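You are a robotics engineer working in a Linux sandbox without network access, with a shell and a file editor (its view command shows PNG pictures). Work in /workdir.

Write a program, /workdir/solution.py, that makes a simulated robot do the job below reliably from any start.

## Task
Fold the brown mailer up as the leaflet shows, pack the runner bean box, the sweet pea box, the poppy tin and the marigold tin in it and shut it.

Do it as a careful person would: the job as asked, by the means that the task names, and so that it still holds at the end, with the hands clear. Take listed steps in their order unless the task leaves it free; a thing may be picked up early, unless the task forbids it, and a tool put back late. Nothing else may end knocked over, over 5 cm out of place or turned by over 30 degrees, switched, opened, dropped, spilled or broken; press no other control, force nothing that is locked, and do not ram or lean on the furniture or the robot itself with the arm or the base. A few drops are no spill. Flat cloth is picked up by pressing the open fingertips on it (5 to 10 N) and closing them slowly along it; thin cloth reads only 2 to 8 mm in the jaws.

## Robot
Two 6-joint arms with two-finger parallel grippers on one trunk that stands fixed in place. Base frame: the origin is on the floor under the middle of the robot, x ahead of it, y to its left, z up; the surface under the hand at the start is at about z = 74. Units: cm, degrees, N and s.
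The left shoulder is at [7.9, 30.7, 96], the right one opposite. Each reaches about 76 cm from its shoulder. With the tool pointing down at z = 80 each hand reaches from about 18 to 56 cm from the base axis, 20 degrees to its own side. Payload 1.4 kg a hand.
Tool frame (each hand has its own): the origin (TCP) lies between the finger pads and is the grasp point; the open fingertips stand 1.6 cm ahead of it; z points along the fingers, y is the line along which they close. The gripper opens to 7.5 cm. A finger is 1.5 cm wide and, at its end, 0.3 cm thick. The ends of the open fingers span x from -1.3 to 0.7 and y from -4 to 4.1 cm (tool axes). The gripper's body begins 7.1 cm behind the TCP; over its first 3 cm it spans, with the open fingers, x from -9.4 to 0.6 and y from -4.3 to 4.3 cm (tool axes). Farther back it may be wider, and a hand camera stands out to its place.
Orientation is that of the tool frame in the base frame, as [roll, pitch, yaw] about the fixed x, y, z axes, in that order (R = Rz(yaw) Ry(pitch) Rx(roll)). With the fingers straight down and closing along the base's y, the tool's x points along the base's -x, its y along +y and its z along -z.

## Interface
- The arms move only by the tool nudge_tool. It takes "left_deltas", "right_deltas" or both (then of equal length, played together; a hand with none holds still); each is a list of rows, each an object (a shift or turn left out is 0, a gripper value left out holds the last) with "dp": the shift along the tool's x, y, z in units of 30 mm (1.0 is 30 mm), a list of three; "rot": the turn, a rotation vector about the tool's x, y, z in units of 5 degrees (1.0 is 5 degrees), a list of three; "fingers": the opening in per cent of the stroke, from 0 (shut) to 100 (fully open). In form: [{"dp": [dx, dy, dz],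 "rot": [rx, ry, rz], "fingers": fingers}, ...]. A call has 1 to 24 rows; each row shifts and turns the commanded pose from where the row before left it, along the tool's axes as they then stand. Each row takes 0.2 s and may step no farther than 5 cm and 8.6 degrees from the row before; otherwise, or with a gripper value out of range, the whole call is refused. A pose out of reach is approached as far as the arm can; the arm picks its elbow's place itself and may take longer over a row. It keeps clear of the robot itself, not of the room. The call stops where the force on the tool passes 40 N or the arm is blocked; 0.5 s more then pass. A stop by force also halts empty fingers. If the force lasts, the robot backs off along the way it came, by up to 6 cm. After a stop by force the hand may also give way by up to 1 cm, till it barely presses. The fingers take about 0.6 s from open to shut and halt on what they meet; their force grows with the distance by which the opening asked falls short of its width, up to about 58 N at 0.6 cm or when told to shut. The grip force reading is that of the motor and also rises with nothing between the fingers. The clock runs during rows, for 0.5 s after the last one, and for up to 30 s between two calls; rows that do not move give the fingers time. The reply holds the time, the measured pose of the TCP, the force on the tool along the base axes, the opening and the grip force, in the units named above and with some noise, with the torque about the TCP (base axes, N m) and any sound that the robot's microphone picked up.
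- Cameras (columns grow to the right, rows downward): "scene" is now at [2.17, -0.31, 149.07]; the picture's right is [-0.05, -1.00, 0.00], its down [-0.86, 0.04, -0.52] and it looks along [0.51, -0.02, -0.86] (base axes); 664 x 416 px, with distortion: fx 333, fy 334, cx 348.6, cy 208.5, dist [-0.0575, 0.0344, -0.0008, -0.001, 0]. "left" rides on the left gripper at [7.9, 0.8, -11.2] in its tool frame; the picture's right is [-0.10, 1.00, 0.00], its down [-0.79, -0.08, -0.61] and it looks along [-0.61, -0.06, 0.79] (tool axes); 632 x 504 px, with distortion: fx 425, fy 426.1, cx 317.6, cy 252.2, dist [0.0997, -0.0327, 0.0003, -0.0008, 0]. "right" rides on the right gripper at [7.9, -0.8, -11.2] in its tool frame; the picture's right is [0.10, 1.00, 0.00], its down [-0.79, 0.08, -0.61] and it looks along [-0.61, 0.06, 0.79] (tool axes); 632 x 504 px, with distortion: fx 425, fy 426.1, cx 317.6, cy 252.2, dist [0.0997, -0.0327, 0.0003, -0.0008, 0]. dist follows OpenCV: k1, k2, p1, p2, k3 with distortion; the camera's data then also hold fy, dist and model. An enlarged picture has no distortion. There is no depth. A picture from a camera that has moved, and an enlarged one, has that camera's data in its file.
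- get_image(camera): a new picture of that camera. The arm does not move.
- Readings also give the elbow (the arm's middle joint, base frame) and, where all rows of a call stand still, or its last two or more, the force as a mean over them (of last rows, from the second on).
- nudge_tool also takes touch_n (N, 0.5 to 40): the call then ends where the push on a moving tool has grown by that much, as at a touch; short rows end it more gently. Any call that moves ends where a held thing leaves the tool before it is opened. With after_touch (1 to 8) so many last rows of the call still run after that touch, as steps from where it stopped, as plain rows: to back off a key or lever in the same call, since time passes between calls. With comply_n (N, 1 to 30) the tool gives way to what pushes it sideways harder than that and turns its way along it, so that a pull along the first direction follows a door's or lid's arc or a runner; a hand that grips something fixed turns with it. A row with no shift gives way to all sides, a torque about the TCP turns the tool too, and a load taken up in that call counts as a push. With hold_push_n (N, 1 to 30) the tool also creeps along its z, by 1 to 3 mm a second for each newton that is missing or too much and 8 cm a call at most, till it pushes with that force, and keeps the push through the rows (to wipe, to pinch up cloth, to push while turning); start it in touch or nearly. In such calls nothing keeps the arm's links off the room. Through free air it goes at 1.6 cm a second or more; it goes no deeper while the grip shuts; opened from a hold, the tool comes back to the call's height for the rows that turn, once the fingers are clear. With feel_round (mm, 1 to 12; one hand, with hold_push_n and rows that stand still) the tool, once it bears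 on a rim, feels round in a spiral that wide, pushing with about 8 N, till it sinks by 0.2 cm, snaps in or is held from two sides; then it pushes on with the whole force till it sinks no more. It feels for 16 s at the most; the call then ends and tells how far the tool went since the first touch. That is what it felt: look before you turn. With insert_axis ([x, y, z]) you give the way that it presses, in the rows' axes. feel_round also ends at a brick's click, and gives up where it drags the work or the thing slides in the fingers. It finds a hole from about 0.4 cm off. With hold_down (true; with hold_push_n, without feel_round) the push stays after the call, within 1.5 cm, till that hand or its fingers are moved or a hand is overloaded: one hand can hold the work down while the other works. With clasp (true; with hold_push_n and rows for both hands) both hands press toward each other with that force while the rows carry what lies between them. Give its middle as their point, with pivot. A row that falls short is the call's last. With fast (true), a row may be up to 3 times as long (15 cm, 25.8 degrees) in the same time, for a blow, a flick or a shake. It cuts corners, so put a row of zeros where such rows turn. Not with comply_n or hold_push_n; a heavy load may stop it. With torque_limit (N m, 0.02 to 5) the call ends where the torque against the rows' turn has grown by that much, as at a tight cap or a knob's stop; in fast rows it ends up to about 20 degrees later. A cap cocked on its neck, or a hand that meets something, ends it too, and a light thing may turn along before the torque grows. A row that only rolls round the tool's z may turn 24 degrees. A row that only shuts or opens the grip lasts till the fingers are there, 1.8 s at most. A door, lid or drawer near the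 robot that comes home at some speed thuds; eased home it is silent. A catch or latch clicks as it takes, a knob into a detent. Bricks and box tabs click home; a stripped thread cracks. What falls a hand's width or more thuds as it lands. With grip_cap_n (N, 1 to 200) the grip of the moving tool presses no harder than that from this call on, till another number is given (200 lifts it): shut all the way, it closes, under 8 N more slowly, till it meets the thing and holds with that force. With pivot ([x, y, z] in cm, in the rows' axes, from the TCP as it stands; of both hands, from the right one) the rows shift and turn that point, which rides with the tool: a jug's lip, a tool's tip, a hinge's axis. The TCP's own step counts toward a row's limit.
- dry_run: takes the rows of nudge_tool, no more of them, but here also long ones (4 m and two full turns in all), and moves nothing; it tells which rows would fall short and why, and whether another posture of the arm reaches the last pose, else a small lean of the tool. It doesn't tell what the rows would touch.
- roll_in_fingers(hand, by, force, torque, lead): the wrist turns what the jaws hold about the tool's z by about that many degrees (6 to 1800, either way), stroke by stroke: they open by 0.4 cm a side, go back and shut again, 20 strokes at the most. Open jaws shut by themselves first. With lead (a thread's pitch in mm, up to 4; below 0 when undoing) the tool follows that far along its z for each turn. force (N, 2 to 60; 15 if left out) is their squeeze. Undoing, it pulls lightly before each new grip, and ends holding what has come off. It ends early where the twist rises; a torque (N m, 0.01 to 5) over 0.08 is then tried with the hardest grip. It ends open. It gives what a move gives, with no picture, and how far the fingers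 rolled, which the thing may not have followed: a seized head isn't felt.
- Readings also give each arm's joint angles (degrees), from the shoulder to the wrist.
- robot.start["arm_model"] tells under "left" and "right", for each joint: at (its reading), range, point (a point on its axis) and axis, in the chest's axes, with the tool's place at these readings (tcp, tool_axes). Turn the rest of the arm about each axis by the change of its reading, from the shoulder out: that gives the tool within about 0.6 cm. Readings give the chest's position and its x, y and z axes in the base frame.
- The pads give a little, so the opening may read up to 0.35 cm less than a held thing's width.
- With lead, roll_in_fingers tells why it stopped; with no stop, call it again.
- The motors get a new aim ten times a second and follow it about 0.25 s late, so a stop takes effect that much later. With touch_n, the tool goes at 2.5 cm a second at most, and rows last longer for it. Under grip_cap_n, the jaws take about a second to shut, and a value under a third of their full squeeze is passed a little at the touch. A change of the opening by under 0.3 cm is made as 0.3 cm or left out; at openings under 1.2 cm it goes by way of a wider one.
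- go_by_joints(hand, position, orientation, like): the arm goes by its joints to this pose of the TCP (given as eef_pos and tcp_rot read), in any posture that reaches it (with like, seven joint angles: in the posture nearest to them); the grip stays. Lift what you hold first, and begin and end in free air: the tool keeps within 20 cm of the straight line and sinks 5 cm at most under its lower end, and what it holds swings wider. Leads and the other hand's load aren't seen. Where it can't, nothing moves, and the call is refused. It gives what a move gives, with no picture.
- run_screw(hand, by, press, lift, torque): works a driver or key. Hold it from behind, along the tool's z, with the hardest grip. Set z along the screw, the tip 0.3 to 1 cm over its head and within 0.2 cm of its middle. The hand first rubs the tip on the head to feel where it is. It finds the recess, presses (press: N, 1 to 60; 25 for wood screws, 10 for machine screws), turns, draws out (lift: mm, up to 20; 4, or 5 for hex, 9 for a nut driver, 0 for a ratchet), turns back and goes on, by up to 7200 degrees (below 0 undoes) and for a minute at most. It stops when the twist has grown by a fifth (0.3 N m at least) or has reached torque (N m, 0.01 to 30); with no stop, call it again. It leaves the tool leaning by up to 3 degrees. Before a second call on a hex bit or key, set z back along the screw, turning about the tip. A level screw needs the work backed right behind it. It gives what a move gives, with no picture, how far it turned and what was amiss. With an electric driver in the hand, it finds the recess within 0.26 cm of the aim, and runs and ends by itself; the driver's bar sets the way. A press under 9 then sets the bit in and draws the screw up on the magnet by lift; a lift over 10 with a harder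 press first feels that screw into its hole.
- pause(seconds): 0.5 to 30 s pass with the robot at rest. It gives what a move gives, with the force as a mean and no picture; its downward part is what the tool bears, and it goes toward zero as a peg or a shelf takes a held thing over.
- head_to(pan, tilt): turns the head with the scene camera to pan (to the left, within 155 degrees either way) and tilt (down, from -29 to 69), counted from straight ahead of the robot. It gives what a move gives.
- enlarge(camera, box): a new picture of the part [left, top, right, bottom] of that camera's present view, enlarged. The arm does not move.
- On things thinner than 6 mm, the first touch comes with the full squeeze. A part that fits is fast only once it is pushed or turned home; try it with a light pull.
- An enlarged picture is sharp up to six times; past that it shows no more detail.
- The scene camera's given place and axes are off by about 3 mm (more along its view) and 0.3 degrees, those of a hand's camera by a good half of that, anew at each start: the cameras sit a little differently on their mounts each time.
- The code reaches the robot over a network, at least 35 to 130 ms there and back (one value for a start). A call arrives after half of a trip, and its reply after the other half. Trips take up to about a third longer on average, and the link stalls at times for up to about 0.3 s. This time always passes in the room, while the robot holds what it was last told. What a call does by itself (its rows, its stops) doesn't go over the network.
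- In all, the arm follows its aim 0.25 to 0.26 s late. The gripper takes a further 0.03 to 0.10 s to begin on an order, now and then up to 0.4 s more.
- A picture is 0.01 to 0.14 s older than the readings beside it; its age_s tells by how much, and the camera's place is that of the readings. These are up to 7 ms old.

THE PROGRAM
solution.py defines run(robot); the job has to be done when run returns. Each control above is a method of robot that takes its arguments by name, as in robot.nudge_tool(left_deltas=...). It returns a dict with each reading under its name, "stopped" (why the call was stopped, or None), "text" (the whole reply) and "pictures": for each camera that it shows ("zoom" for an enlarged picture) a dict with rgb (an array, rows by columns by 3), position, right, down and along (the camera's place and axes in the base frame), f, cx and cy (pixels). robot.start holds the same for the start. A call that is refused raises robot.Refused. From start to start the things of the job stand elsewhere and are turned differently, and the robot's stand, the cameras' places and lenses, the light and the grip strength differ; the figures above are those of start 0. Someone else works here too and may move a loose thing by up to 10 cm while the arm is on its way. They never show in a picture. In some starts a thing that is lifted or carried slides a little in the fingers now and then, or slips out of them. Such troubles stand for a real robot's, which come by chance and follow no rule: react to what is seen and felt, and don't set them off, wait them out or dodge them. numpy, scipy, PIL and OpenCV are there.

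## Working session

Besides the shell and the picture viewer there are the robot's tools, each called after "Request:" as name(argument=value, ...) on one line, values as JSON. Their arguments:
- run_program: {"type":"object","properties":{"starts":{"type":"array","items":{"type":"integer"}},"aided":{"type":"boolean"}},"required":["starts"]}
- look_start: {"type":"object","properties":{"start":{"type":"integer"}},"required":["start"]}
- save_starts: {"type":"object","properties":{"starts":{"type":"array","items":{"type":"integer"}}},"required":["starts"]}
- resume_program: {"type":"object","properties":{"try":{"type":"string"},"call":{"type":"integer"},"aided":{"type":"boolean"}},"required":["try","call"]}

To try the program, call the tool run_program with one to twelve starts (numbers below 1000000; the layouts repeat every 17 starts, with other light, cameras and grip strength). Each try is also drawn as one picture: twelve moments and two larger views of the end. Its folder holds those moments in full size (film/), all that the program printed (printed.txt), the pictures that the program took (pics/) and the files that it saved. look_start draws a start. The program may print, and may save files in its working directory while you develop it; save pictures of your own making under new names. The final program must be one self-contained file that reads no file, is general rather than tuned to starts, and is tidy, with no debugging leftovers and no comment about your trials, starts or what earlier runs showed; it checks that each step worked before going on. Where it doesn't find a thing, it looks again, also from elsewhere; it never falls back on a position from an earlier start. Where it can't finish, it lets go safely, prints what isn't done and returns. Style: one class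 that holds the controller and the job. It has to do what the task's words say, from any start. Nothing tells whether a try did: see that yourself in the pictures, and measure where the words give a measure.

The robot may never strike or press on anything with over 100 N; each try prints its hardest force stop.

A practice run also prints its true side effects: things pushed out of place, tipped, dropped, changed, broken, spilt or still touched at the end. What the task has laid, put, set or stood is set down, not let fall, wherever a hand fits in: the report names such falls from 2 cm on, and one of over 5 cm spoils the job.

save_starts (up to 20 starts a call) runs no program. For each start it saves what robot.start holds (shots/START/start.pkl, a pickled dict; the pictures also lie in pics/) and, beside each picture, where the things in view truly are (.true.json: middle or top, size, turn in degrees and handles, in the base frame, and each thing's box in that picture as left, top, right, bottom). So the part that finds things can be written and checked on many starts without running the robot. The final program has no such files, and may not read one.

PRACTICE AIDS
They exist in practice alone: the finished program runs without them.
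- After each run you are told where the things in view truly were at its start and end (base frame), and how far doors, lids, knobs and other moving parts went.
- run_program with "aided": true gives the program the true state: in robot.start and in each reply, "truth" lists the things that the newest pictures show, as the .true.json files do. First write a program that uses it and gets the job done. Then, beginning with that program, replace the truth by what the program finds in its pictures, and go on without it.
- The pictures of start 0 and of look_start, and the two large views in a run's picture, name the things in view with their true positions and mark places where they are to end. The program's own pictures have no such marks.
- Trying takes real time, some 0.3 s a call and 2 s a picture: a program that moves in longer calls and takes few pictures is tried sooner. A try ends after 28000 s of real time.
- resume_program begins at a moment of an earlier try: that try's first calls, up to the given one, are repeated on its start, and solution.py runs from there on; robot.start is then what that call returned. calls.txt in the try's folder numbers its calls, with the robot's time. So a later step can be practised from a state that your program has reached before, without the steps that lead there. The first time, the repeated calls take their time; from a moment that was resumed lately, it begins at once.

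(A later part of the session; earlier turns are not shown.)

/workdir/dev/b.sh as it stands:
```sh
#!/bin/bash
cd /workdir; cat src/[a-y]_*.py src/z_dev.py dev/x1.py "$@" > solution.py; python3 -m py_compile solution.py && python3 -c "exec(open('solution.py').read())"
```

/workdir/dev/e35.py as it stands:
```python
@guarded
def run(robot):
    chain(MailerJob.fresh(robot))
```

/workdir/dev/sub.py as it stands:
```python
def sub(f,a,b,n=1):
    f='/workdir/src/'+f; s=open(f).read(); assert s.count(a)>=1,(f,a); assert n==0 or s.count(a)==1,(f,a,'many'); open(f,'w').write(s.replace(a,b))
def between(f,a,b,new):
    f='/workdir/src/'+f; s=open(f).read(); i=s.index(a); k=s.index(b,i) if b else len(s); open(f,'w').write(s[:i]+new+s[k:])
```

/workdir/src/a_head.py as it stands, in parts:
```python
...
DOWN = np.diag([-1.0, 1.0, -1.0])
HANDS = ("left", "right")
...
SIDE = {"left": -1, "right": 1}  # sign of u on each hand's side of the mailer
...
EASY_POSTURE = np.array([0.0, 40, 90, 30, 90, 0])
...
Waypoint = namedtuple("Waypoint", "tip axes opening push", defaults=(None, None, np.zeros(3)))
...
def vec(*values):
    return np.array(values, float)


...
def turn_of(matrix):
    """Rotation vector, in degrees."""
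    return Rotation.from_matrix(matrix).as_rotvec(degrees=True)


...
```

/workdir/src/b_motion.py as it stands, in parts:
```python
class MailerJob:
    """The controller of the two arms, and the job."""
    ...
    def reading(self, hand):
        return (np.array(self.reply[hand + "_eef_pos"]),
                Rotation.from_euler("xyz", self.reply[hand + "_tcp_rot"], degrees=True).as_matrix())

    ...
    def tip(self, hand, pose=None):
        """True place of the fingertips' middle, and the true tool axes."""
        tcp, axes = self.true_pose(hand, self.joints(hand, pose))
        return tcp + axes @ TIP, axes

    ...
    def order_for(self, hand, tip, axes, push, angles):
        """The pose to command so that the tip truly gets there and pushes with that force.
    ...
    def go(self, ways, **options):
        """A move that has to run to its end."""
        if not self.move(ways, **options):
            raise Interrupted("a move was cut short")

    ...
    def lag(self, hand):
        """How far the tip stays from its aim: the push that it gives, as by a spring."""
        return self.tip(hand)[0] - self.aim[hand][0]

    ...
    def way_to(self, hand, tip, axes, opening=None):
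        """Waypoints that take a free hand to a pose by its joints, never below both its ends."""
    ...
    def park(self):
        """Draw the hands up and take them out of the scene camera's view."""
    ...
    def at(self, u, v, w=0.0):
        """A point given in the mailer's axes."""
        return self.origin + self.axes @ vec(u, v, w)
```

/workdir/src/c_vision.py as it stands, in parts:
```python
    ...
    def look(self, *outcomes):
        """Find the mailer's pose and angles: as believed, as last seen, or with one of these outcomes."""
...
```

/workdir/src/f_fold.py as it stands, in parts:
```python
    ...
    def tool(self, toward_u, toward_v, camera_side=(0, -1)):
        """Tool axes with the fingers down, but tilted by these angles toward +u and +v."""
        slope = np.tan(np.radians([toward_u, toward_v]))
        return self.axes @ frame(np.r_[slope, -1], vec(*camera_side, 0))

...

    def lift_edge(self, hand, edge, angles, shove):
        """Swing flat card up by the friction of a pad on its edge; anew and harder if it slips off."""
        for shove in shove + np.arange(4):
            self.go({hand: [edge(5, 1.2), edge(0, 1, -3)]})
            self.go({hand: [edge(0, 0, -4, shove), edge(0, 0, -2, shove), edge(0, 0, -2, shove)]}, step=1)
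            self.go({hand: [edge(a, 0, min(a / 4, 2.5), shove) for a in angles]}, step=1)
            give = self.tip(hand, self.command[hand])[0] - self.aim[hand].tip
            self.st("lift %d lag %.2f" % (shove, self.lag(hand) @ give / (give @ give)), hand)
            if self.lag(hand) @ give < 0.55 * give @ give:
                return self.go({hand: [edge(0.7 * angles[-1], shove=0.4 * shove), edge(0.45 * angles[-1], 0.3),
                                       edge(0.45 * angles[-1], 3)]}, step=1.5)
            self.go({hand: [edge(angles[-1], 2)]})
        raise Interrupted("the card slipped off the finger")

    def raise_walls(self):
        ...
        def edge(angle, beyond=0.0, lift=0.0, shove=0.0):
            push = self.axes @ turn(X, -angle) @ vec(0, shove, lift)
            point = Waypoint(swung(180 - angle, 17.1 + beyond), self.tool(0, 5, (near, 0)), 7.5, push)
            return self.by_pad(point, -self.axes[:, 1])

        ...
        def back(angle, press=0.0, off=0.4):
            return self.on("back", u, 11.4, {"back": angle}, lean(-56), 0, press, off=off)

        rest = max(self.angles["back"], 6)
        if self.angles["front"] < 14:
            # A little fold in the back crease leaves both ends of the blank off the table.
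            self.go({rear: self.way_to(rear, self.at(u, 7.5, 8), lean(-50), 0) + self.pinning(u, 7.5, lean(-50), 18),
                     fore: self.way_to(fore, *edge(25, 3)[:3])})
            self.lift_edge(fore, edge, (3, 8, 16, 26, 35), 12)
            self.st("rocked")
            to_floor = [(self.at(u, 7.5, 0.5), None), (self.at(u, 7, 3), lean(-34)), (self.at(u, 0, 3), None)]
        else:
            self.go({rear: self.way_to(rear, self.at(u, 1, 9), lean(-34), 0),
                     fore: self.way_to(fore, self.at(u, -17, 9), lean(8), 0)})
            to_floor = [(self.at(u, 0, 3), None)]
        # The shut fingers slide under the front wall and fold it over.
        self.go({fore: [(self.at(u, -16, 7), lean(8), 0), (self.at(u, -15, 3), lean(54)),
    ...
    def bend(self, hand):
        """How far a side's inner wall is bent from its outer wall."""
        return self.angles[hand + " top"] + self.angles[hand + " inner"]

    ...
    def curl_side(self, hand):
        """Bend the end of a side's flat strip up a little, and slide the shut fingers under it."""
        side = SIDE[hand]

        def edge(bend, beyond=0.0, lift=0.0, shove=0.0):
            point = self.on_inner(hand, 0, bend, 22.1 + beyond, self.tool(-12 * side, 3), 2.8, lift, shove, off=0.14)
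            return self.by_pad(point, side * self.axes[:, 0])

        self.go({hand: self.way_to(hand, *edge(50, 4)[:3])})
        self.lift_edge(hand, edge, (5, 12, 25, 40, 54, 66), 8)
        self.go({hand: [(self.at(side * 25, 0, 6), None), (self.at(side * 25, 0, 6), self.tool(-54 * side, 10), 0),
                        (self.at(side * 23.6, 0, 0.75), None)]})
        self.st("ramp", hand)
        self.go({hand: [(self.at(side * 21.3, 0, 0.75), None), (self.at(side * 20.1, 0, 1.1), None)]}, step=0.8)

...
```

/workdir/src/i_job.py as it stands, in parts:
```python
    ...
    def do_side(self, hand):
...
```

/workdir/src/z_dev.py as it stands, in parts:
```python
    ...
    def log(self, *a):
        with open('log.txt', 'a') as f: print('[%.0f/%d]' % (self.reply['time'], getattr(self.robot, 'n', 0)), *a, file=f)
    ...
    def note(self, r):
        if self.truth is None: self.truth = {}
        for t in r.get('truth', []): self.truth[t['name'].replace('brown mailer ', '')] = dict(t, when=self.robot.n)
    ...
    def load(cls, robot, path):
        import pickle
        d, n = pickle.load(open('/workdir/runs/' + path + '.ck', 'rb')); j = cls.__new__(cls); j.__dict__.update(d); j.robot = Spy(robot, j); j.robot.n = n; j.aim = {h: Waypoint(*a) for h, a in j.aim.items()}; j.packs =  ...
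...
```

View /workdir/pics/sheet.png

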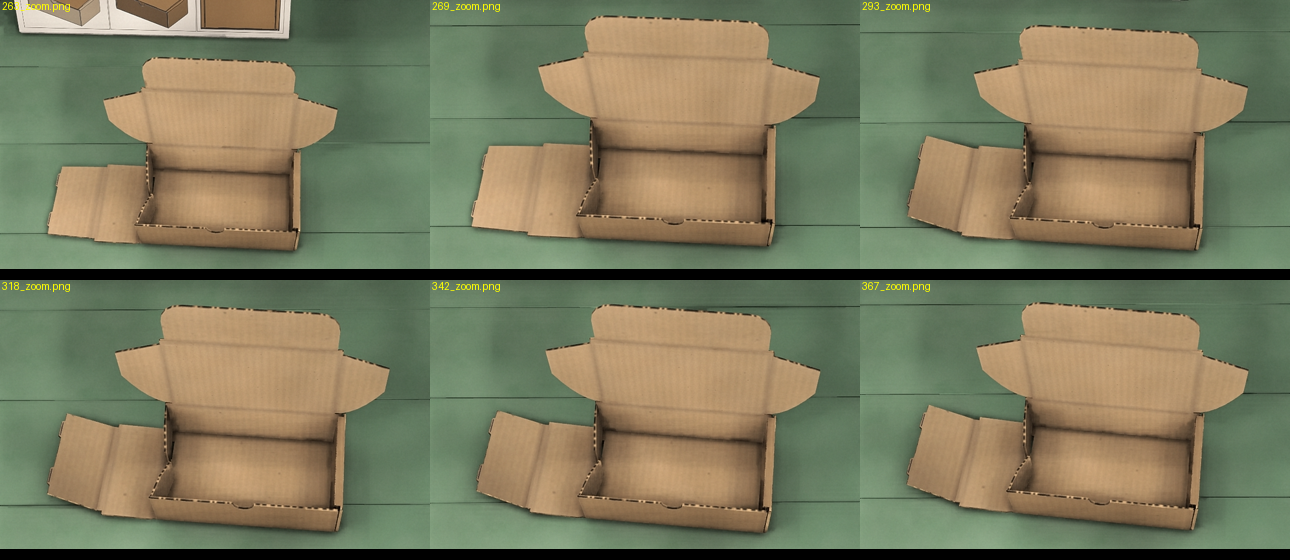

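```bash
cd /workdir; cat dev/x1.py; grep -H "lift [0-9]* lag" runs/1[01]*/log.txt | grep -v "bw:" | python3 -c "
import sys,re,collections
rows=[]
for l in sys.stdin:
    m=re.search(r'runs/(\S+)/log.txt.*lift (\d+) lag (\S+) \{(.*?)\} (\w)\(',l)
    if not m: continue
    A=dict((k,int(v)) for k,v in (x.split(':') for x in m[4].split()))
    h=m[5]; b=A.get(h+'wt',0)+A.get(h+'iw',0)
    if int(m[2])<12: rows.append((float(m[3]),b,A.get(h+'ow',0),int(m[2]),h,m[1]))
rows.sort()
print(len(rows)); print(' '.join('%.2f:%d/%d%s'%(r[0],r[1],r[2],r[4]) for r in rows))
"
```

```text
STAGES='prep clear walls ears side1 side2 pack crease shut'.split()
def lean(toward,deg,x): return frame(-Z*cos(deg)+toward*sin(deg),x)
def uvw(j,h): return j.axes.T@(j.tip(h)[0]-j.origin)
def guarded(f):
    def run(robot):
        import traceback
        try: f(robot)
        except Exception as e:
            open('log.txt','a').write(traceback.format_exc()); print('FAILED',repr(e))
        cv2.imwrite('end.png',robot.enlarge(camera='scene',box=[170,60,520,330])['pictures']['zoom']['rgb'][:,:,::-1])
    return run
def chain(j,after=None,until=None):
    S=dict(zip(STAGES,j.steps().values()))
    for n in STAGES[STAGES.index(after)+1 if after else 0:STAGES.index(until)+1 if until else None]:
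        S[n](); j.save(n)
20
-0.39:42/0l -0.23:50/0l -0.20:52/0l -0.19:51/0l -0.18:48/0l -0.17:52/0l -0.16:53/0l -0.16:55/0l -0.14:54/0l -0.13:55/0l -0.12:53/0l -0.12:56/0l -0.10:56/0l -0.07:55/0l -0.06:54/0l -0.06:56/0l 0.26:60/2l 0.27:62/3l 0.32:62/3l 0.37:63/4l
```

```bash
cd /workdir; grep -H "lift [0-9]* lag" runs/*/log.txt | python3 -c "
import sys,re,collections
rows=[]
for l in sys.stdin:
    m=re.search(r'runs/(\S+)/log.txt.*lift (\d+) lag (\S+) \{(.*?)\} (\w)\((.*?)\)',l)
    if not m: continue
    A=dict((k,int(v)) for k,v in (x.split(':') for x in m[4].split()))
    h=m[5]; b=A.get(h+'wt',0)+A.get(h+'iw',0)
    if int(m[2])<12: rows.append((float(m[3]),b,A.get(h+'ow',0),int(m[2]),h,m[1],m[6]))
rows.sort()
print(len(rows)); print(' '.join('%.2f:%d/%d%s'%(r[0],r[1],r[2],r[4]) for r in rows if r[0]>0.15 or r[1]<35))
for r in rows[-8:]: print(r)
"; grep -h -A3 "lift 8 lag 0.3" runs/1[01]*/log.txt | cut -c1-200 | head -12
```

```text
117
0.22:57/6l 0.26:60/2l 0.27:62/3l 0.32:62/3l 0.34:61/5l 0.37:63/4l 0.38:62/4l 0.41:64/4r 0.42:66/3l 0.46:66/3r 0.48:57/9l 0.50:0/0l
(0.34, 61, 5, 8, 'l', '084_start17', '-17.1 -0.4 4.7')
(0.37, 63, 4, 8, 'l', '102_start213', '-16.9 -0.3 4.8')
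(0.38, 62, 4, 8, 'l', '089_start57', '-16.9 -0.3 4.8')
(0.41, 64, 4, 8, 'r', '074_start28', '16.8 -0.4 4.8')
(0.42, 66, 3, 8, 'l', '096_start115', '-16.8 -0.5 4.7')
(0.46, 66, 3, 8, 'r', '089_start56', '16.8 -0.6 4.7')
(0.48, 57, 9, 8, 'l', '089_start67', '-16.6 -0.6 4.5')
(0.5, 0, 0, 11, 'l', '065_start6', '3.0 -5.5 7.7')
[582/244] lift 8 lag 0.37 {low:4 lwt:19 lfe:95 liw:44 lbe:91} l(-16.9 -0.3 4.8) F(-3 -0 1) box -0.1 -0.6 0.1/-1
[586/246] ramp {lwt:6 lfe:95 liw:19} l(-23.8 -0.0 0.9) F(-1 -0 -0) box -0.1 -0.6 0.1/-1
[592/248] up {low:90 lwt:12 lfe:95 liw:28 lbe:91} l(-11.5 -0.4 7.4) F(-2 -1 0) box -0.1 -0.6 0.1/-1
[594/249] over {low:87 lwt:86 lfe:92 liw:44 lbe:91} l(-10.1 -0.4 3.4) F(-0 -0 3) box -0.1 -0.6 0.1/-1
--
[512/206] lift 8 lag 0.32 {lfe:103 lwt:19 liw:43 low:3 lbe:90} l(-17.1 -0.4 4.6) F(-3 -0 2) box 0.3 -0.0 0.1/0
[517/208] ramp {lfe:103 lwt:6 liw:19} l(-23.7 0.1 1.0) F(0 -1 0) box 0.3 -0.0 0.1/0
[523/210] up {lfe:103 lwt:12 liw:28 low:90 lbe:90} l(-11.4 -0.3 7.4) F(-2 -2 1) box 0.3 -0.0 0.1/0
[525/211] over {lfe:99 lwt:83 liw:43 low:90 lbe:90} l(-10.0 -0.3 3.4) F(-1 0 2) box 0.2 -0.0 0.1/0
```

```bash
cd /workdir; grep -H "lift [0-9]* lag" runs/*/log.txt | python3 -c "
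import sys,re,collections
rows=[]
for l in sys.stdin:
    m=re.search(r'runs/(\S+)/log.txt.*lift (\d+) lag (\S+) \{(.*?)\} (\w)\((.*?)\)',l)
    if not m: continue
    rows.append((float(m[3]),m[2],m[4],m[1]))
rows.sort()
print(len(rows))
for r in rows:
    if r[0]>0.4: print(r)
"; cat > /tmp/ed2.py <<'EOF'
exec(open('/workdir/dev/sub.py').read())
sub('f_fold.py','''        self.go({hand: self.way_to(hand, *edge(50, 4)[:3])})
        self.lift_edge(hand, edge, (5, 12, 25, 40, 54, 66), 8)
        self.go({hand: [(self.at(side * 25, 0, 6), None), (self.at(side * 25, 0, 6), self.tool(-54 * side, 10), 0),
                        (self.at(side * 23.6, 0, 0.75), None)]})
''','''        beyond = Waypoint(self.at(side * 25, 0, 6), self.tool(-54 * side, 10), 0)
        if self.bend(hand) < 18:
            self.go({hand: self.way_to(hand, *edge(50, 4)[:3])})
            self.lift_edge(hand, edge, (5, 12, 25, 40, 54, 66), 8)
            way = [(beyond.tip, None), beyond]
        else:
            way = self.way_to(hand, *beyond[:3])
        self.go({hand: way + [(self.at(side * 23.6, 0, 0.75), None)]})
''')
EOF
python3 /tmp/ed2.py; dev/b.sh dev/e35.py
```

```text
203
(0.41, '8', 'riw:48 rbe:93 rwt:16 row:4 rfe:96 bw:86 lbe:96 fw:86 lfe:101', '074_start28')
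(0.42, '8', 'low:3 lwt:20 lfe:103 liw:46 lbe:92', '096_start115')
(0.46, '8', 'lbe:88 fw:87 lfe:96 bw:86 rfe:103 row:3 rwt:15 rbe:89 riw:51', '089_start56')
(0.48, '8', 'liw:41 lwt:16 lbe:94 low:9 lfe:94', '089_start67')
(0.5, '11', 'fw:7 bw:22 row:2', '065_start6')
(0.5, '12', 'bw:29 fw:10 low:2', '069_start9')
(0.5, '12', 'fw:8 bw:30 row:2', '069_start6')
(0.5, '12', 'row:3 bw:31 fw:9', '069_start11')
(0.6, '12', 'bw:28 low:3 fw:11', '069_start13')
(0.6, '12', 'fw:8 bw:21 row:2', '067_start6')
(0.6, '12', 'fw:8 bw:22 row:2', '068_start6')
(0.6, '12', 'lfe:97 fw:86 lwt:14 liw:15 rfe:91 lbe:93 bw:80 rbe:86', '068_start6')
(0.6, '12', 'row:2 bw:22 fw:9', '068_start11')
(0.7, '12', 'bw:21 low:2 fw:8', '068_start1')
(0.7, '12', 'bw:22 low:3 fw:8', '068_start13')
(0.77, '12', 'bw:3', '074_start30')
(0.81, '12', 'fw:70 bw:47 row:2', '126_start317')
(0.81, '14', 'fw:70 bw:50 row:2', '126_start317')
(0.82, '15', 'fw:70 bw:52 row:2', '126_start317')
(0.84, '13', 'fw:70 bw:50 row:2', '126_start317')
(1.1, '12', 'lfe:103 lbe:96 bw:85 rbe:94 rwt:14 riw:25 fw:86 rfe:91', '069_start3')
(1.2, '12', 'llw:3 lfe:103 liw:5 lbe:96 bw:83 rbe:77 fw:81 rfe:91', '069_start3')
(1.4, '12', 'lbe:96 llw:6 rbe:93 liw:7 rfe:89 bw:85 fw:85 lfe:99', '069_start15')
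(1.8, '12', 'riw:6 lbe:96 rbe:93 rfe:97 bw:85 fw:85 lfe:99', '069_start15')
```

Request:
run_program(starts=[350], aided=true)

```text
start 350: the program ran to its end; ended at 999 s after 400 calls; force stops 0; side effects: none; picture: runs/136_start350/film.png
truly, at the start (base frame, cm): brown mailer middle [45.4, 3.2, 74.1], turned 100.0 degrees; runner bean box middle [41.2, 34.9, 75.0], turned 108.0 degrees; brown mailer inside top [45.0, 3.1, 74.3], turned 100.0 degrees; sweet pea box middle [55.4, 42.5, 74.9], turned -108.0 degrees; poppy tin middle [33.5, -25.6, 74.8], turned -87.0 degrees; marigold tin middle [54.7, -25.0, 74.8], turned 164.0 degrees; brown mailer left lid wing middle [30.5, -10.6, 74.1], turned to 0.0 degrees (shut 90.0, open 0.0); brown mailer lid middle [28.7, 0.3, 74.1], turned to -0.0 degrees (shut 90.0, open 0.0); brown mailer tuck flap middle [20.8, -1.0, 74.1], turned to -0.0 degrees (shut 90.0, open 0.0); brown mailer left back ear middle [39.1, -10.3, 74.1], turned to 0.0 degrees (shut 90.0, open 0.0); brown mailer back wall middle [36.9, 1.7, 74.1], turned to -0.0 degrees (shut 90.0, open 0.0); brown mailer right lid wing middle [26.7, 11.2, 74.1], turned to 0.0 degrees (shut 90.0, open 0.0); brown mailer right back ear middle [35.0, 13.8, 74.1], turned to 0.0 degrees (shut 90.0, open 0.0); brown mailer right inner wall middle [42.1, 22.3, 74.1], turned to 0.0 degrees (shut 90.0, open 0.0); brown mailer left outer wall middle [47.6, -9.6, 74.1], turned to -0.0 degrees (shut 90.0, open 0.0); brown mailer right wall top middle [42.6, 19.2, 74.1], turned to 0.0 degrees (shut 90.0, open 0.0)
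truly, at the end (base frame, cm): sweet pea box middle [39.7, 0.7, 75.2], turned 173.0 degrees; brown mailer left wall top middle [40.8, 13.5, 80.0], turned to 83.2 degrees (shut 90.0, open 0.0); brown mailer left outer wall middle [40.8, 13.9, 77.1], turned to 89.6 degrees (shut 90.0, open 0.0); brown mailer left inner wall middle [40.8, 13.2, 77.2], turned to 96.0 degrees (shut 90.0, open 0.0)
truly, parts that move: brown mailer left lid wing turns from 90 (shut) to 0 (open) degrees: 0 at the start, 0 to 167.6 on the way, 98.1 at the end; brown mailer lid turns from 90 (shut) to 0 (open) degrees: -0 at the start, -7.3 to 91.3 on the way, 91.3 at the end; brown mailer tuck flap turns from 90 (shut) to 0 (open) degrees: -0 at the start, -0 to 116.4 on the way, 88.3 at the end; brown mailer left back ear turns from 90 (shut) to 0 (open) degrees: 0 at the start, -8.4 to 161.3 on the way, 89.5 at the end; brown mailer back wall turns from 90 (shut) to 0 (open) degrees: -0 at the start, -0 to 145 on the way, 91.1 at the end; brown mailer right lid wing turns from 90 (shut) to 0 (open) degrees: 0 at the start, 0 to 165.6 on the way, 99.2 at the end; brown mailer right back ear turns from 90 (shut) to 0 (open) degrees: 0 at the start, -20.4 to 152.5 on the way, 89.5 at the end; brown mailer right inner wall turns from 90 (shut) to 0 (open) degrees: 0 at the start, 0 to 111.2 on the way, 96 at the end
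```

```bash
cd /workdir; grep -n -A14 "CHECKPOINT side1" runs/136_start350/log.txt | cut -c1-220; grep "lift" runs/136_start350/log.txt | cut -c1-200; awk 'NR>=205 && NR<=235' runs/136_start350/calls.txt | tr '\n' ';' | sed 's/ s nudge_tool//g'
```

```text
74:[586/232] CHECKPOINT side1 136_start350 call 232
75-[596/235] pinned {lbe:96 lfe:102} r(0.0 -2.3 -0.4) F(4 -3 26) box -0.1 -0.3 0.1/-0
76-[605/239] lift 8 lag -0.05 {liw:44 lfe:102 lwt:13} l(-17.9 -0.2 5.2) F(-7 4 7) box -0.1 -0.3 0.1/-0
77-[610/241] ramp {liw:18 lfe:102} l(-23.8 0.1 0.9) F(1 -2 2) box -0.1 -0.3 0.1/-0
78-[615/243] up {lbe:96 low:91 liw:33 lfe:102 lwt:10} l(-11.3 -0.2 7.2) F(-2 2 0) box -0.1 -0.3 0.1/-0
79-[618/244] over {lbe:96 low:90 liw:42 lfe:101 lwt:82} l(-10.0 -0.4 3.6) F(-0 0 3) box -0.1 -0.3 0.1/-0
80-[619/245] gap 4.6 gap 4.58 grip 2 o90.4 t90.8 i42.3 f88 b88 (-7.8 -0.4 2.9) Fz 2 
81-[621/246] gap 3.2 gap 3.20 grip 1 o90.4 t98.9 i53.8 f88 b88 (-8.5 -0.3 1.8) Fz 3 
82-[622/247] gap 2.3 gap 2.40 grip 14 o90.4 t90.4 i70.8 f88 b88 (-8.8 -0.3 1.7) Fz 11 
83-[623/248] !! ['stopped in row 4 (left hand): the held thing left the tool; the commanded pose is now the measured one']
84-[629/252] pinched gap 0.92 grip 6 o89.8 t75.5 i104.7 f88 b88 (-9.6 -0.5 1.4) Fz -2 
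85-[630/253]   down 9 gap 0.92 grip 6 o89.9 t76.7 i103.6 f88 b88 (-9.7 -1.5 0.8) Fz 6 
86-[631/254]   down 14 gap 0.94 grip 7 o89.9 t80.3 i100.0 f89 b88 (-9.6 -1.6 0.7) Fz 9 CLICKCLICK
87-[642/261] LOOK9 40.2 3.5/-95 front:89 back:90 lfe:90 lbe:90 lo:90 lt:86 li:93 mis 0.000 | err 0.1 0.3/-0 li:99 lt:80
88-[655/263] pressed gap 0.00 grip 41 o89.6 t83.2 i96.1 f89 b89 (-9.7 0.1 6.3) Fz 2 CLICKCLICK
[166/112] lift 12 lag 0.05 {bw:30 row:2 fw:8} l(3.3 -4.3 9.7) F(-2 -9 4) box -0.0 0.9 3.0/-0 tilt 30
[523/201] lift 8 lag -0.14 {lbe:97 bw:86 rbe:91 riw:36 rwt:16 rfe:96 fw:86 lfe:102} r(18.2 -0.3 5.0) F(5 5 4) box -0.0 -0.4 0.1/-0
[605/239] lift 8 lag -0.05 {liw:44 lfe:102 lwt:13} l(-17.9 -0.2 5.2) F(-7 4 7) box -0.1 -0.3 0.1/-0
205 533.0;206 535.5;207 536.7;208 537.9;209 539.7;210 541.8;211 543.4;212 544.8;213 546.1;214 547.3;215 548.5;216 550.4;217 551.8;218 553.0;219 554.1;220 555.1;221 557.3;222 558.5;223 560.3;224 564.6;225 565.5 s go_by_joints;226 566.3 s go_by_joints;227 566.4 s enlarge;228 576.8;229 581.0;230 581.8;231 586.2;232 586.3 s enlarge;233 593.4;234 595.4;235 596.4;
```

```bash
cd /workdir; cat > dev/e78.py <<'EOF'
@guarded
def run(robot):
    j=MailerJob.load(robot,'136_start350/side1')
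    j.reply=robot.start; j.truth={}; j.note(robot.start)
    for h in HANDS: j.command[h]=j.reading(h); j.aim[h]=Waypoint(*j.tip(h))
    j.astray=True; j.park()
    j.look()
    j.do_side('left')
EOF
dev/b.sh dev/e78.py
```

```text
(no output)
```

Request:
resume_program(try="135_start350", call=225, aided=true)

```text
start 350: the program ran to its end; ended at 657 s after 35 calls; force stops 0; side effects: none; picture: runs/137_start350/film.png
truly, at the start (base frame, cm): brown mailer middle [45.4, 3.2, 74.1], turned 100.0 degrees; runner bean box middle [41.2, 34.9, 75.0], turned 108.0 degrees; brown mailer inside top [45.0, 3.1, 74.3], turned 100.0 degrees; sweet pea box middle [55.4, 42.5, 74.9], turned -108.0 degrees; poppy tin middle [33.5, -25.6, 74.8], turned -87.0 degrees; marigold tin middle [54.7, -25.0, 74.8], turned 164.0 degrees; brown mailer left lid wing middle [30.5, -10.6, 74.1], turned to 0.0 degrees (shut 90.0, open 0.0); brown mailer lid middle [28.7, 0.3, 74.1], turned to -0.0 degrees (shut 90.0, open 0.0); brown mailer tuck flap middle [20.8, -1.0, 74.1], turned to -0.0 degrees (shut 90.0, open 0.0); brown mailer left back ear middle [39.1, -10.3, 74.1], turned to 0.0 degrees (shut 90.0, open 0.0); brown mailer back wall middle [36.9, 1.7, 74.1], turned to -0.0 degrees (shut 90.0, open 0.0); brown mailer right lid wing middle [26.7, 11.2, 74.1], turned to 0.0 degrees (shut 90.0, open 0.0); brown mailer right back ear middle [35.0, 13.8, 74.1], turned to 0.0 degrees (shut 90.0, open 0.0); brown mailer right inner wall middle [42.1, 22.3, 74.1], turned to 0.0 degrees (shut 90.0, open 0.0); brown mailer left outer wall middle [47.6, -9.6, 74.1], turned to -0.0 degrees (shut 90.0, open 0.0); brown mailer right wall top middle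 [42.6, 19.2, 74.1], turned to 0.0 degrees (shut 90.0, open 0.0)
truly, at the end (base frame, cm): brown mailer middle [40.6, 3.0, 74.1], turned -94.0 degrees; runner bean box middle [39.5, 46.1, 75.0], turned -155.0 degrees; brown mailer inside top [41.0, 3.0, 74.3], turned -94.0 degrees; sweet pea box middle [55.4, 42.5, 74.9], turned -108.0 degrees; poppy tin middle [37.3, -43.4, 74.8], turned 157.0 degrees; marigold tin middle [51.3, -43.7, 74.8], turned 162.0 degrees; brown mailer left lid wing middle [47.2, 13.7, 85.5], turned to 0.9 degrees (shut 90.0, open 0.0); brown mailer left wall top middle [41.2, 12.8, 80.0], turned to 83.3 degrees (shut 90.0, open 0.0); brown mailer left front ear middle [38.0, 13.0, 76.9], turned to 89.5 degrees (shut 90.0, open 0.0); brown mailer left outer wall middle [41.2, 13.1, 77.1], turned to 89.5 degrees (shut 90.0, open 0.0); brown mailer left inner wall middle [41.2, 12.4, 77.2], turned to 96.0 degrees (shut 90.0, open 0.0); brown mailer left back ear middle [44.4, 12.6, 76.9], turned to 89.5 degrees (shut 90.0, open 0.0); brown mailer right lid wing middle [45.8, -8.4, 85.5], turned to 0.3 degrees (shut 90.0, open 0.0)
truly, parts that move: brown mailer left lid wing turns from 90 (shut) to 0 (open) degrees: 0 at the start, 0 to 1.1 on the way, 0.9 at the end; brown mailer lid turns from 90 (shut) to 0 (open) degrees: -0 at the start, -1.2 to 1.1 on the way, -1.2 at the end; brown mailer tuck flap turns from 90 (shut) to 0 (open) degrees: -0 at the start, -0 to 1.1 on the way, 0.7 at the end; brown mailer left back ear turns from 90 (shut) to 0 (open) degrees: 0 at the start, -8.6 to 159.6 on the way, 89.5 at the end; brown mailer back wall turns from 90 (shut) to 0 (open) degrees: -0 at the start, -0 to 145 on the way, 89.3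 at the end; brown mailer right lid wing turns from 90 (shut) to 0 (open) degrees: 0 at the start, 0 to 0.5 on the way, 0.3 at the end; brown mailer right back ear turns from 90 (shut) to 0 (open) degrees: 0 at the start, -20.4 to 150.4 on the way, 89.5 at the end; brown mailer right inner wall turns from 90 (shut) to 0 (open) degrees: 0 at the start, 0 to 108.8 on the way, 96.6 at the end
```

```bash
cd /workdir; cut -c1-200 runs/137_start350/log.txt
```

```text
[587/235] LOOK9 41.1 3.0/-93 front:89 back:90 lfe:106 lbe:97 mis 0.000 | err 0.1 0.4/0 
[597/238] pinned {lfe:103 lbe:96} r(0.1 -2.4 -0.7) F(3 -1 24) box -0.1 -0.4 0.1/-0
[605/242] lift 8 lag -0.10 {liw:40 lwt:14 lfe:103} l(-18.2 -0.2 5.0) F(-6 3 2) box -0.1 -0.4 0.1/-0
[610/244] ramp {liw:16 lfe:103} l(-23.8 0.1 1.0) F(1 -1 0) box -0.1 -0.4 0.1/-0
[616/246] up {liw:29 lwt:12 low:91 lfe:103 lbe:95} l(-11.6 -0.2 7.2) F(-3 2 0) box -0.1 -0.4 0.1/-0
[618/247] over {liw:38 lwt:85 low:90 lfe:101 lbe:96} l(-9.9 -0.3 3.6) F(-1 -3 4) box -0.1 -0.4 0.1/-0
[619/248] gap 4.6 gap 4.62 grip 2 o90.4 t97.8 i34.7 f88 b88 (-7.7 -0.3 2.8) Fz 2 
[621/249] gap 3.2 gap 3.18 grip 1 o90.4 t99.0 i54.1 f88 b88 (-8.4 -0.3 1.8) Fz 4 
[622/250] gap 2.3 gap 2.46 grip 12 o90.3 t91.1 i69.9 f88 b88 (-8.8 -0.2 1.7) Fz 9 
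[627/254] pinched gap 0.92 grip 7 o89.8 t74.7 i105.5 f88 b88 (-9.6 -0.2 1.9) Fz -1 
[629/255]   down 9 gap 0.92 grip 7 o89.7 t78.4 i101.9 f88 b88 (-9.6 -0.5 1.6) Fz 8 
[630/256]   down 14 gap 0.94 grip 8 o89.7 t80.4 i100.0 f89 b88 (-9.6 -0.7 1.4) Fz 9 CLICKCLICK
[639/261] LOOK10 41.0 2.9/-94 front:89 back:90 lfe:90 lbe:96 lo:90 lt:85 li:93 mis 0.000 | err 0.1 0.4/-1 li:99 lbe:90
[652/263] pressed gap 0.00 grip 40 o89.5 t83.3 i96.0 f89 b89 (-9.7 0.2 6.3) Fz -1 CLICKCLICK
[656/266] LOOK11 41.0 2.9/-94 front:89 back:90 mis 0.000 | err 0.1 0.4/0 
```

```bash
cd /workdir; cat > dev/e79.py <<'EOF'
@guarded
def run(robot):
    j=MailerJob.load(robot,'136_start350/side1')
    j.reply=robot.start; j.truth={}; j.note(robot.start)
    for h in HANDS:
        place=vec(26,-46*SIDE[h],96); j.aim[h]=Waypoint(place,DOWN,0); j.command[h]=j.order_for(h,place,DOWN,np.zeros(3),EASY_POSTURE)[0]
        j.log(h,'lag',j.lag(h).round(2),turn_of(j.tip(h)[1]@DOWN.T).round(1))
    j.look()
    j.do_side('left')
EOF
dev/b.sh dev/e79.py; grep -h '!!' runs/1[0-3]*/log.txt | sed 's/^\[[0-9/]*\] !! //' | sed 's/[0-9.-]\+/N/g' | sort | uniq -c | sort -rn | head -20 | cut -c1-260
```

```text
     46 ["right hand out of reach, approached as far as the arm can: row N (row N: the arm would meet the robot's body; "]
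     35 ['stopped in row N (left hand): the held thing left the tool; the commanded pose is now the measured one']
     28 ['stopped in row N (right hand): the held thing left the tool; the commanded pose is now the measured one']
     21 ["right hand out of reach, approached as far as the arm can: row N (row N: the arm would meet the robot's body"]
      2 ['the left forearm leant on something, up to N N']
      1 ['the left forearm leant on something, up to N N', 'stopped in row N (left hand): the arm was blocked; the commanded pose is now the measured one']
      1 ['stopped in row N (right hand): the force on the tool passed its limit at N N (the readings are from after the']
      1 ['stopped in row N (right hand): the arm was blocked (hand on something outside); the commanded pose is now the ']
```

Request:
resume_program(try="135_start350", call=225, aided=true)

```text
start 350: the program ran to its end; ended at 1051 s after 273 calls; force stops 0; side effects: none; picture: runs/138_start350/film.png
truly, at the start (base frame, cm): brown mailer middle [45.4, 3.2, 74.1], turned 100.0 degrees; runner bean box middle [41.2, 34.9, 75.0], turned 108.0 degrees; brown mailer inside top [45.0, 3.1, 74.3], turned 100.0 degrees; sweet pea box middle [55.4, 42.5, 74.9], turned -108.0 degrees; poppy tin middle [33.5, -25.6, 74.8], turned -87.0 degrees; marigold tin middle [54.7, -25.0, 74.8], turned 164.0 degrees; brown mailer left lid wing middle [30.5, -10.6, 74.1], turned to 0.0 degrees (shut 90.0, open 0.0); brown mailer lid middle [28.7, 0.3, 74.1], turned to -0.0 degrees (shut 90.0, open 0.0); brown mailer tuck flap middle [20.8, -1.0, 74.1], turned to -0.0 degrees (shut 90.0, open 0.0); brown mailer left back ear middle [39.1, -10.3, 74.1], turned to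 0.0 degrees (shut 90.0, open 0.0); brown mailer back wall middle [36.9, 1.7, 74.1], turned to -0.0 degrees (shut 90.0, open 0.0); brown mailer right lid wing middle [26.7, 11.2, 74.1], turned to 0.0 degrees (shut 90.0, open 0.0); brown mailer right back ear middle [35.0, 13.8, 74.1], turned to 0.0 degrees (shut 90.0, open 0.0); brown mailer right inner wall middle [42.1, 22.3, 74.1], turned to 0.0 degrees (shut 90.0, open 0.0); brown mailer left outer wall middle [47.6, -9.6, 74.1], turned to -0.0 degrees (shut 90.0, open 0.0); brown mailer right wall top middle [42.6, 19.2, 74.1], turned to 0.0 degrees (shut 90.0, open 0.0)
truly, at the end (base frame, cm): brown mailer middle [42.0, 3.3, 74.1], turned -94.0 degrees; runner bean box middle [39.5, 46.1, 75.0], turned -155.0 degrees; brown mailer inside top [42.4, 3.3, 74.3], turned -94.0 degrees; sweet pea box middle [55.4, 42.5, 74.9], turned -108.0 degrees; poppy tin middle [37.3, -43.4, 74.8], turned 157.0 degrees; marigold tin middle [51.3, -43.7, 74.8], turned 162.0 degrees; brown mailer left wall top middle [43.0, 16.9, 79.1], turned to 34.2 degrees (shut 90.0, open 0.0); brown mailer left inner wall middle [42.8, 14.2, 80.3], turned to 74.4 degrees (shut 90.0, open 0.0); brown mailer left outer wall middle [42.8, 15.1, 76.5], turned to 52.1 degrees (shut 90.0, open 0.0); brown mailer left front ear middle [39.5, 13.2, 76.9], turned to 89.9 degrees (shut 90.0, open 0.0); brown mailer left lid wing middle [48.5, 13.9, 85.5], turned to -0.7 degrees (shut 90.0, open 0.0); brown mailer left back ear middle [45.8, 12.8, 76.9], turned to 89.8 degrees (shut 90.0, open 0.0)
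truly, parts that move: brown mailer left lid wing turns from 90 (shut) to 0 (open) degrees: 0 at the start, -0.7 to 1.1 on the way, -0.7 at the end; brown mailer lid turns from 90 (shut) to 0 (open) degrees: -0 at the start, -3.7 to 0.3 on the way, -0.3 at the end; brown mailer tuck flap turns from 90 (shut) to 0 (open) degrees: -0 at the start, -0 to 1.1 on the way, 1.1 at the end; brown mailer left back ear turns from 90 (shut) to 0 (open) degrees: 0 at the start, 0 to 95.5 on the way, 89.8 at the end; brown mailer back wall turns from 90 (shut) to 0 (open) degrees: -0 at the start, -0 to 89.8 on the way, 89.8 at the end; brown mailer right lid wing turns from 90 (shut) to 0 (open) degrees: 0 at the start, 0 to 0.3 on the way, 0.3 at the end; brown mailer right back ear turns from 90 (shut) to 0 (open) degrees: 0 at the start, 0 to 0 on the way, 0 at the end; brown mailer right inner wall turns from 90 (shut) to 0 (open) degrees: 0 at the start, 0 to 96.7 on the way, 96.6 at the end
Looking again: the card slipped off the finger.
Looking again: a move was cut short.
FAILED Unfinished('the card does not stay as it should')
```

```bash
cd /workdir; head -24 runs/138_start350/log.txt | cut -c1-190; grep -h -B1 -A1 "out of reach" runs/*/stops.txt | grep "out of reach" | cut -c1-420 | tail -3
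```

```text
[585/232] left lag [ 0.17 -0.34 -0.04] [-0.4 -0.1  0.2]
[585/232] right lag [ 0.18 -0.22 -0.07] [-0.3 -0.1 -0.1]
[585/233] LOOK9 41.1 3.0/-93 front:89 back:90 lfe:106 lbe:97 mis 0.000 | err 0.1 0.4/0 
[595/236] pinned {lfe:103 lbe:96} r(0.1 -1.8 -0.2) F(3 -3 24) box -0.1 -0.4 0.1/-0
[604/240] lift 8 lag 0.56 {liw:46 lwt:16 low:9 lfe:103 lbe:96} l(-16.3 -0.5 4.8) F(-2 1 2) box -0.1 -0.4 0.1/-0
[612/244] lift 9 lag 0.72 {liw:48 lwt:16 low:10 lfe:103 lbe:95} l(-15.8 -0.7 4.5) F(-3 0 -1) box -0.1 -0.4 0.1/-0
[619/248] lift 10 lag 0.72 {liw:49 lwt:16 low:10 lfe:103 lbe:95} l(-15.7 -0.8 4.3) F(-2 -1 1) box -0.1 -0.4 0.1/-0
[627/252] lift 11 lag 0.66 {liw:50 lwt:16 low:10 lfe:103 lbe:95} l(-15.7 -0.6 4.3) F(-2 2 -0) box -0.1 -0.4 0.1/-0
[629/253] INTERRUPTED the card slipped off the finger
[636/256] LOOK10 41.1 3.0/-93 front:89 back:90 lfe:106 lbe:97 li:24 mis 0.000 | err 0.1 0.5/0 
[648/258] !! ['stopped in row 6 (right hand): the arm was blocked (hand on something outside); the commanded pose is now the ']
[648/258] INTERRUPTED a move was cut short
[657/263] LOOK11 40.5 2.8/-94 front:89 back:90 lfe:106 lbe:96 lt:14 li:12 mis 0.000 | err 0.1 0.3/0 li:23 lt:4
[668/265] pinned {lwt:4 lfe:103 lbe:95} r(0.2 -2.2 -0.7) F(2 -2 25) box -0.1 -0.4 0.1/-0
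[671/266] ramp {liw:23 lwt:4 lfe:103 lbe:95} l(-23.8 0.0 0.9) F(1 -1 1) box -0.1 -0.4 0.1/-0
[677/268] up {liw:36 lwt:11 low:89 lfe:103 lbe:95} l(-11.1 -0.2 7.3) F(-1 -1 0) box -0.1 -0.4 0.1/-0
[680/269] over {liw:102 lwt:29 low:90 lfe:103 lbe:95} l(-10.0 -0.5 3.4) F(0 -1 2) box -0.1 -0.3 0.1/-0
[681/270] gap 4.6 gap 4.58 grip 2 o89.7 t23.1 i110.0 f88 b88 (-7.8 -0.4 2.8) Fz 2 
[682/271] gap 3.2 gap 3.04 grip 2 o90.3 t23.4 i130.0 f88 b88 (-8.5 -0.5 1.4) Fz 2 
[683/272] gap 2.3 gap 2.16 grip 8 o90.5 t32.6 i131.3 f88 b88 (-9.0 -0.5 1.2) Fz 2 
[687/274] !! ['stopped in row 4 (left hand): the held thing left the tool; the commanded pose is now the measured one']
[690/277] pinched gap 0.92 grip 7 o90.5 t58.4 i120.8 f88 b88 (-9.9 -0.4 1.6) Fz 0 
[692/278]   down 9 gap 0.90 grip 6 o90.4 t59.7 i119.8 f88 b88 (-10.0 -1.4 1.0) Fz 7 
[692/279]   down 14 gap 0.92 grip 7 o90.4 t60.2 i119.4 f88 b88 (-10.0 -1.5 0.8) Fz 9 
right hand out of reach, approached as far as the arm can: row 1 (row 1: the arm would meet the robot's body; short by 3.6 cm and 0.0 degrees)
right hand out of reach, approached as far as the arm can: row 19 (row 19: the arm would meet the robot's body; short by 1.8 cm and 0.0 degrees)
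right hand out of reach, approached as far as the arm can: row 1 (row 1: the arm would meet the robot's body; short by 3.0 cm and 0.0 degrees)
```

```bash
cd /workdir; head -22 runs/138_start350/stops.txt | cut -c1-330; grep -v "pinched\|down " runs/138_start350/log.txt | sed -n '22,60p' | cut -c1-170; grep "pinched" runs/138_start350/log.txt | awk 'NR%6==0' | cut -c1-120
```

```text
call 258
time: 648.1
left_eef_pos: [25.59, 46.74, 97.67]
left_tcp_rot: [177.6, 0.9, 176.4]
left_ft_force: [-0.5, -0.5, -0.8]
left_moment: [0.04, -0.02, 0.0]
left_finger_gap: 7.48
left_gripper_force: 0.1
left_joint angles: [-33.7, 2.1, 0.0, 103.1, 72.6, 91.4, -37.3]
left_elbow: [8.5, 31.6, 122.41]
right_eef_pos: [38.2, 5.13, 78.02]
right_tcp_rot: [141.2, 20.9, 160.0]
right_ft_force: [-1.3, -1.3, 2.3]
right_moment: [0.08, -0.08, 0.01]
right_finger_gap: 0.0
right_gripper_force: 40.2
right_joint angles: [42.2, 36.5, 0.0, 120.1, -19.8, 87.3, 55.9]
right_elbow: [19.12, -18.1, 117.19]
right joints allow a turn about the tool's z of: [60.0, -180.0]
chest position: [-0.0, 0.01, 96.0]
chest axes: [[1.0, -0.0001, 0.0], [0.0001, 1.0, 0.0], [0.0, 0.0, 1.0]]
head pan, tilt: [0.1, 61.9]
[791/344] LOOK12 41.1 2.8/-94 front:89 back:90 lfe:92 lbe:94 lo:50 lt:48 li:61 mis 0.000 | err 0.1 0.4/0 li:74 lt:34
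[804/347] pinned {liw:74 lwt:34 low:52 lfe:90 lbe:90} r(0.2 -2.4 -0.6) F(5 -3 26) box -0.1 -0.4 0.1/-0
[807/348] astride {liw:74 lwt:34 low:52 lfe:90 lbe:90} l(-10.9 -0.1 6.1) F(-1 -2 2) box -0.1 -0.4 0.1/-0
[808/349] (70, 38, 7.5, 2) {liw:74 lwt:34 low:76 lfe:90 lbe:90} l(-8.5 -0.2 7.0) F(-1 1 -1) box -0.1 -0.4 0.1/-0
[810/350] (90, 35, 7.5, 3.5) {liw:74 lwt:34 low:86 lfe:90 lbe:90} l(-7.6 0.1 7.2) F(-8 1 2) box -0.1 -0.4 0.1/-0
[810/351] (90, 30, 4.4, 3.5) {liw:74 lwt:34 low:90 lfe:92 lbe:92} l(-8.3 0.1 6.4) F(-4 -0 2) box -0.1 -0.3 0.1/-0
[812/352] (90, 12, 4.4, 3.5) {liw:74 lwt:34 low:90 lfe:92 lbe:92} l(-7.8 0.1 5.8) F(-6 -3 -0) box 0.0 -0.3 0.1/-0
[813/353] (90, 0, 4.4, 3) {liw:78 lwt:35 low:90 lfe:92 lbe:92} l(-7.7 0.1 5.3) F(-3 -1 -1) box 0.0 -0.3 0.1/-0
[815/354] gap 4.6 gap 4.52 grip 1 o90.2 t40.9 i95.9 f89 b89 (-7.7 -0.1 2.8) Fz 2 
[816/355] gap 3.2 gap 2.98 grip 1 o90.2 t46.6 i110.3 f89 b89 (-8.5 -0.4 1.4) Fz 2 
[817/356] gap 2.3 gap 2.26 grip 1 o89.6 t48.0 i116.8 f89 b89 (-8.9 -0.6 0.8) Fz 2 
[922/427] LOOK13 41.8 3.0/-94 front:89 back:90 lfe:93 lbe:94 lo:50 lt:49 li:60 mis 0.000 | err 0.1 0.4/-0 li:74 lt:34
[935/430] pinned {liw:74 lwt:34 low:52 lfe:90 lbe:90} r(0.2 -2.1 -0.5) F(3 -2 24) box -0.1 -0.4 0.1/0
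[939/431] astride {liw:74 lwt:34 low:52 lfe:90 lbe:90} l(-10.9 -0.1 6.1) F(0 -3 0) box -0.1 -0.4 0.1/0
[940/432] (70, 38, 7.5, 2) {liw:74 lwt:34 low:76 lfe:90 lbe:90} l(-8.5 -0.2 7.0) F(-0 -0 -1) box -0.1 -0.4 0.1/0
[941/433] (90, 35, 7.5, 3.5) {liw:74 lwt:34 low:83 lfe:90 lbe:90} l(-7.7 0.1 7.1) F(-7 -1 2) box -0.1 -0.4 0.1/0
[942/434] (90, 30, 4.4, 3.5) {liw:74 lwt:34 low:90 lfe:92 lbe:91} l(-8.2 0.2 6.5) F(-4 2 1) box 0.0 -0.3 0.1/-1
[943/435] (90, 12, 4.4, 3.5) {liw:74 lwt:34 low:90 lfe:92 lbe:92} l(-7.4 0.9 6.3) F(-3 -1 1) box 0.5 0.1 0.1/-4
[944/436] (90, 0, 4.4, 3) {liw:74 lwt:34 low:90 lfe:92 lbe:92} l(-7.2 0.9 5.8) F(-3 -2 1) box 0.5 0.1 0.1/-4
[946/437] gap 4.6 gap 4.44 grip 1 o89.5 t40.9 i95.0 f90 b89 (-7.4 0.4 3.1) Fz 3 
[947/438] gap 3.2 gap 3.10 grip 1 o88.9 t46.2 i110.7 f90 b89 (-8.1 -0.1 1.4) Fz 2 
[948/439] gap 2.3 gap 2.12 grip 0 o89.8 t48.8 i118.5 f90 b89 (-8.6 -0.2 0.9) Fz 2 
[1047/504] LOOK14 42.4 3.2/-94 front:89 back:90 lfe:94 lbe:94 lo:50 lt:50 li:60 mis 0.000 | err 0.1 0.4/0 li:74 lt:34
Traceback (most recent call last):
  File "solution.py", line 2107, in run
    try: f(robot)
         ~^^^^^^^
  File "solution.py", line 2124, in run
    j.do_side('left')
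    ~~~~~~~~~^^^^^^^^
  File "solution.py", line 1987, in do_side
    self.repeat(act, lambda: self.clicks >= 2 and self.angles[hand + " outer"] > 80,
    ~~~~~~~~~~~^^^^^^^^^^^^^^^^^^^^^^^^^^^^^^^^^^^^^^^^^^^^^^^^^^^^^^^^^^^^^^^^^^^^^
  File "solution.py", line 1941, in repeat
    raise Unfinished("the card does not stay as it should")
<run_path>.Unfinished: the card does not stay as it should
[729/302] pinched gap 0.86 grip 27 o90.5 t58.5 i120.9 f89 b89 (-9.8 -0.4 1.7) Fz -0 
[766/328] pinched gap 0.90 grip 10 o90.5 t59.1 i120.4 f89 b89 (-10.0 -0.6 1.6) Fz -1 
[842/374] pinched gap 0.90 grip 7 o90.5 t59.1 i120.4 f89 b89 (-9.8 -0.3 1.7) Fz -1 
[882/403] pinched gap 0.90 grip 6 o90.5 t59.2 i120.3 f90 b90 (-10.0 -0.5 1.6) Fz 0 
[963/449] pinched gap 0.90 grip 9 o90.5 t59.1 i120.4 f90 b89 (-10.1 -0.6 1.5) Fz -0 
[998/473] pinched gap 0.90 grip 7 o90.4 t59.5 i120.0 f90 b90 (-9.9 -0.6 1.4) Fz 0 
[1035/498] pinched gap 0.90 grip 7 o90.4 t59.5 i120.0 f90 b90 (-9.9 -0.7 1.4) Fz -0 
```

```bash
cd /workdir; cat > /tmp/ed3.py <<'EOF'
exec(open('/workdir/dev/sub.py').read())
sub('f_fold.py','''    def lift_edge(self, hand, edge, angles, shove):
        """Swing flat card up by the friction of a pad on its edge; anew and harder if it slips off."""
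''','''    def lift_edge(self, hand, edge, angles, shove, leeway):
        """Swing flat card up by the friction of a pad on its edge; anew and harder if it slips off.

        It has slipped if the hand gives in to more than the leeway's share of its own push.
        """
''')
sub('f_fold.py','< 0.55 * give @ give:','< leeway * give @ give:')
sub('f_fold.py','(3, 8, 16, 26, 35), 12)','(3, 8, 16, 26, 35), 12, 0.55)')
sub('f_fold.py','(5, 12, 25, 40, 54, 66), 8)','(5, 12, 25, 40, 54, 66), 8, 0.85)')
EOF
python3 /tmp/ed3.py; dev/b.sh dev/e79.py
```

```text
(no output)
```

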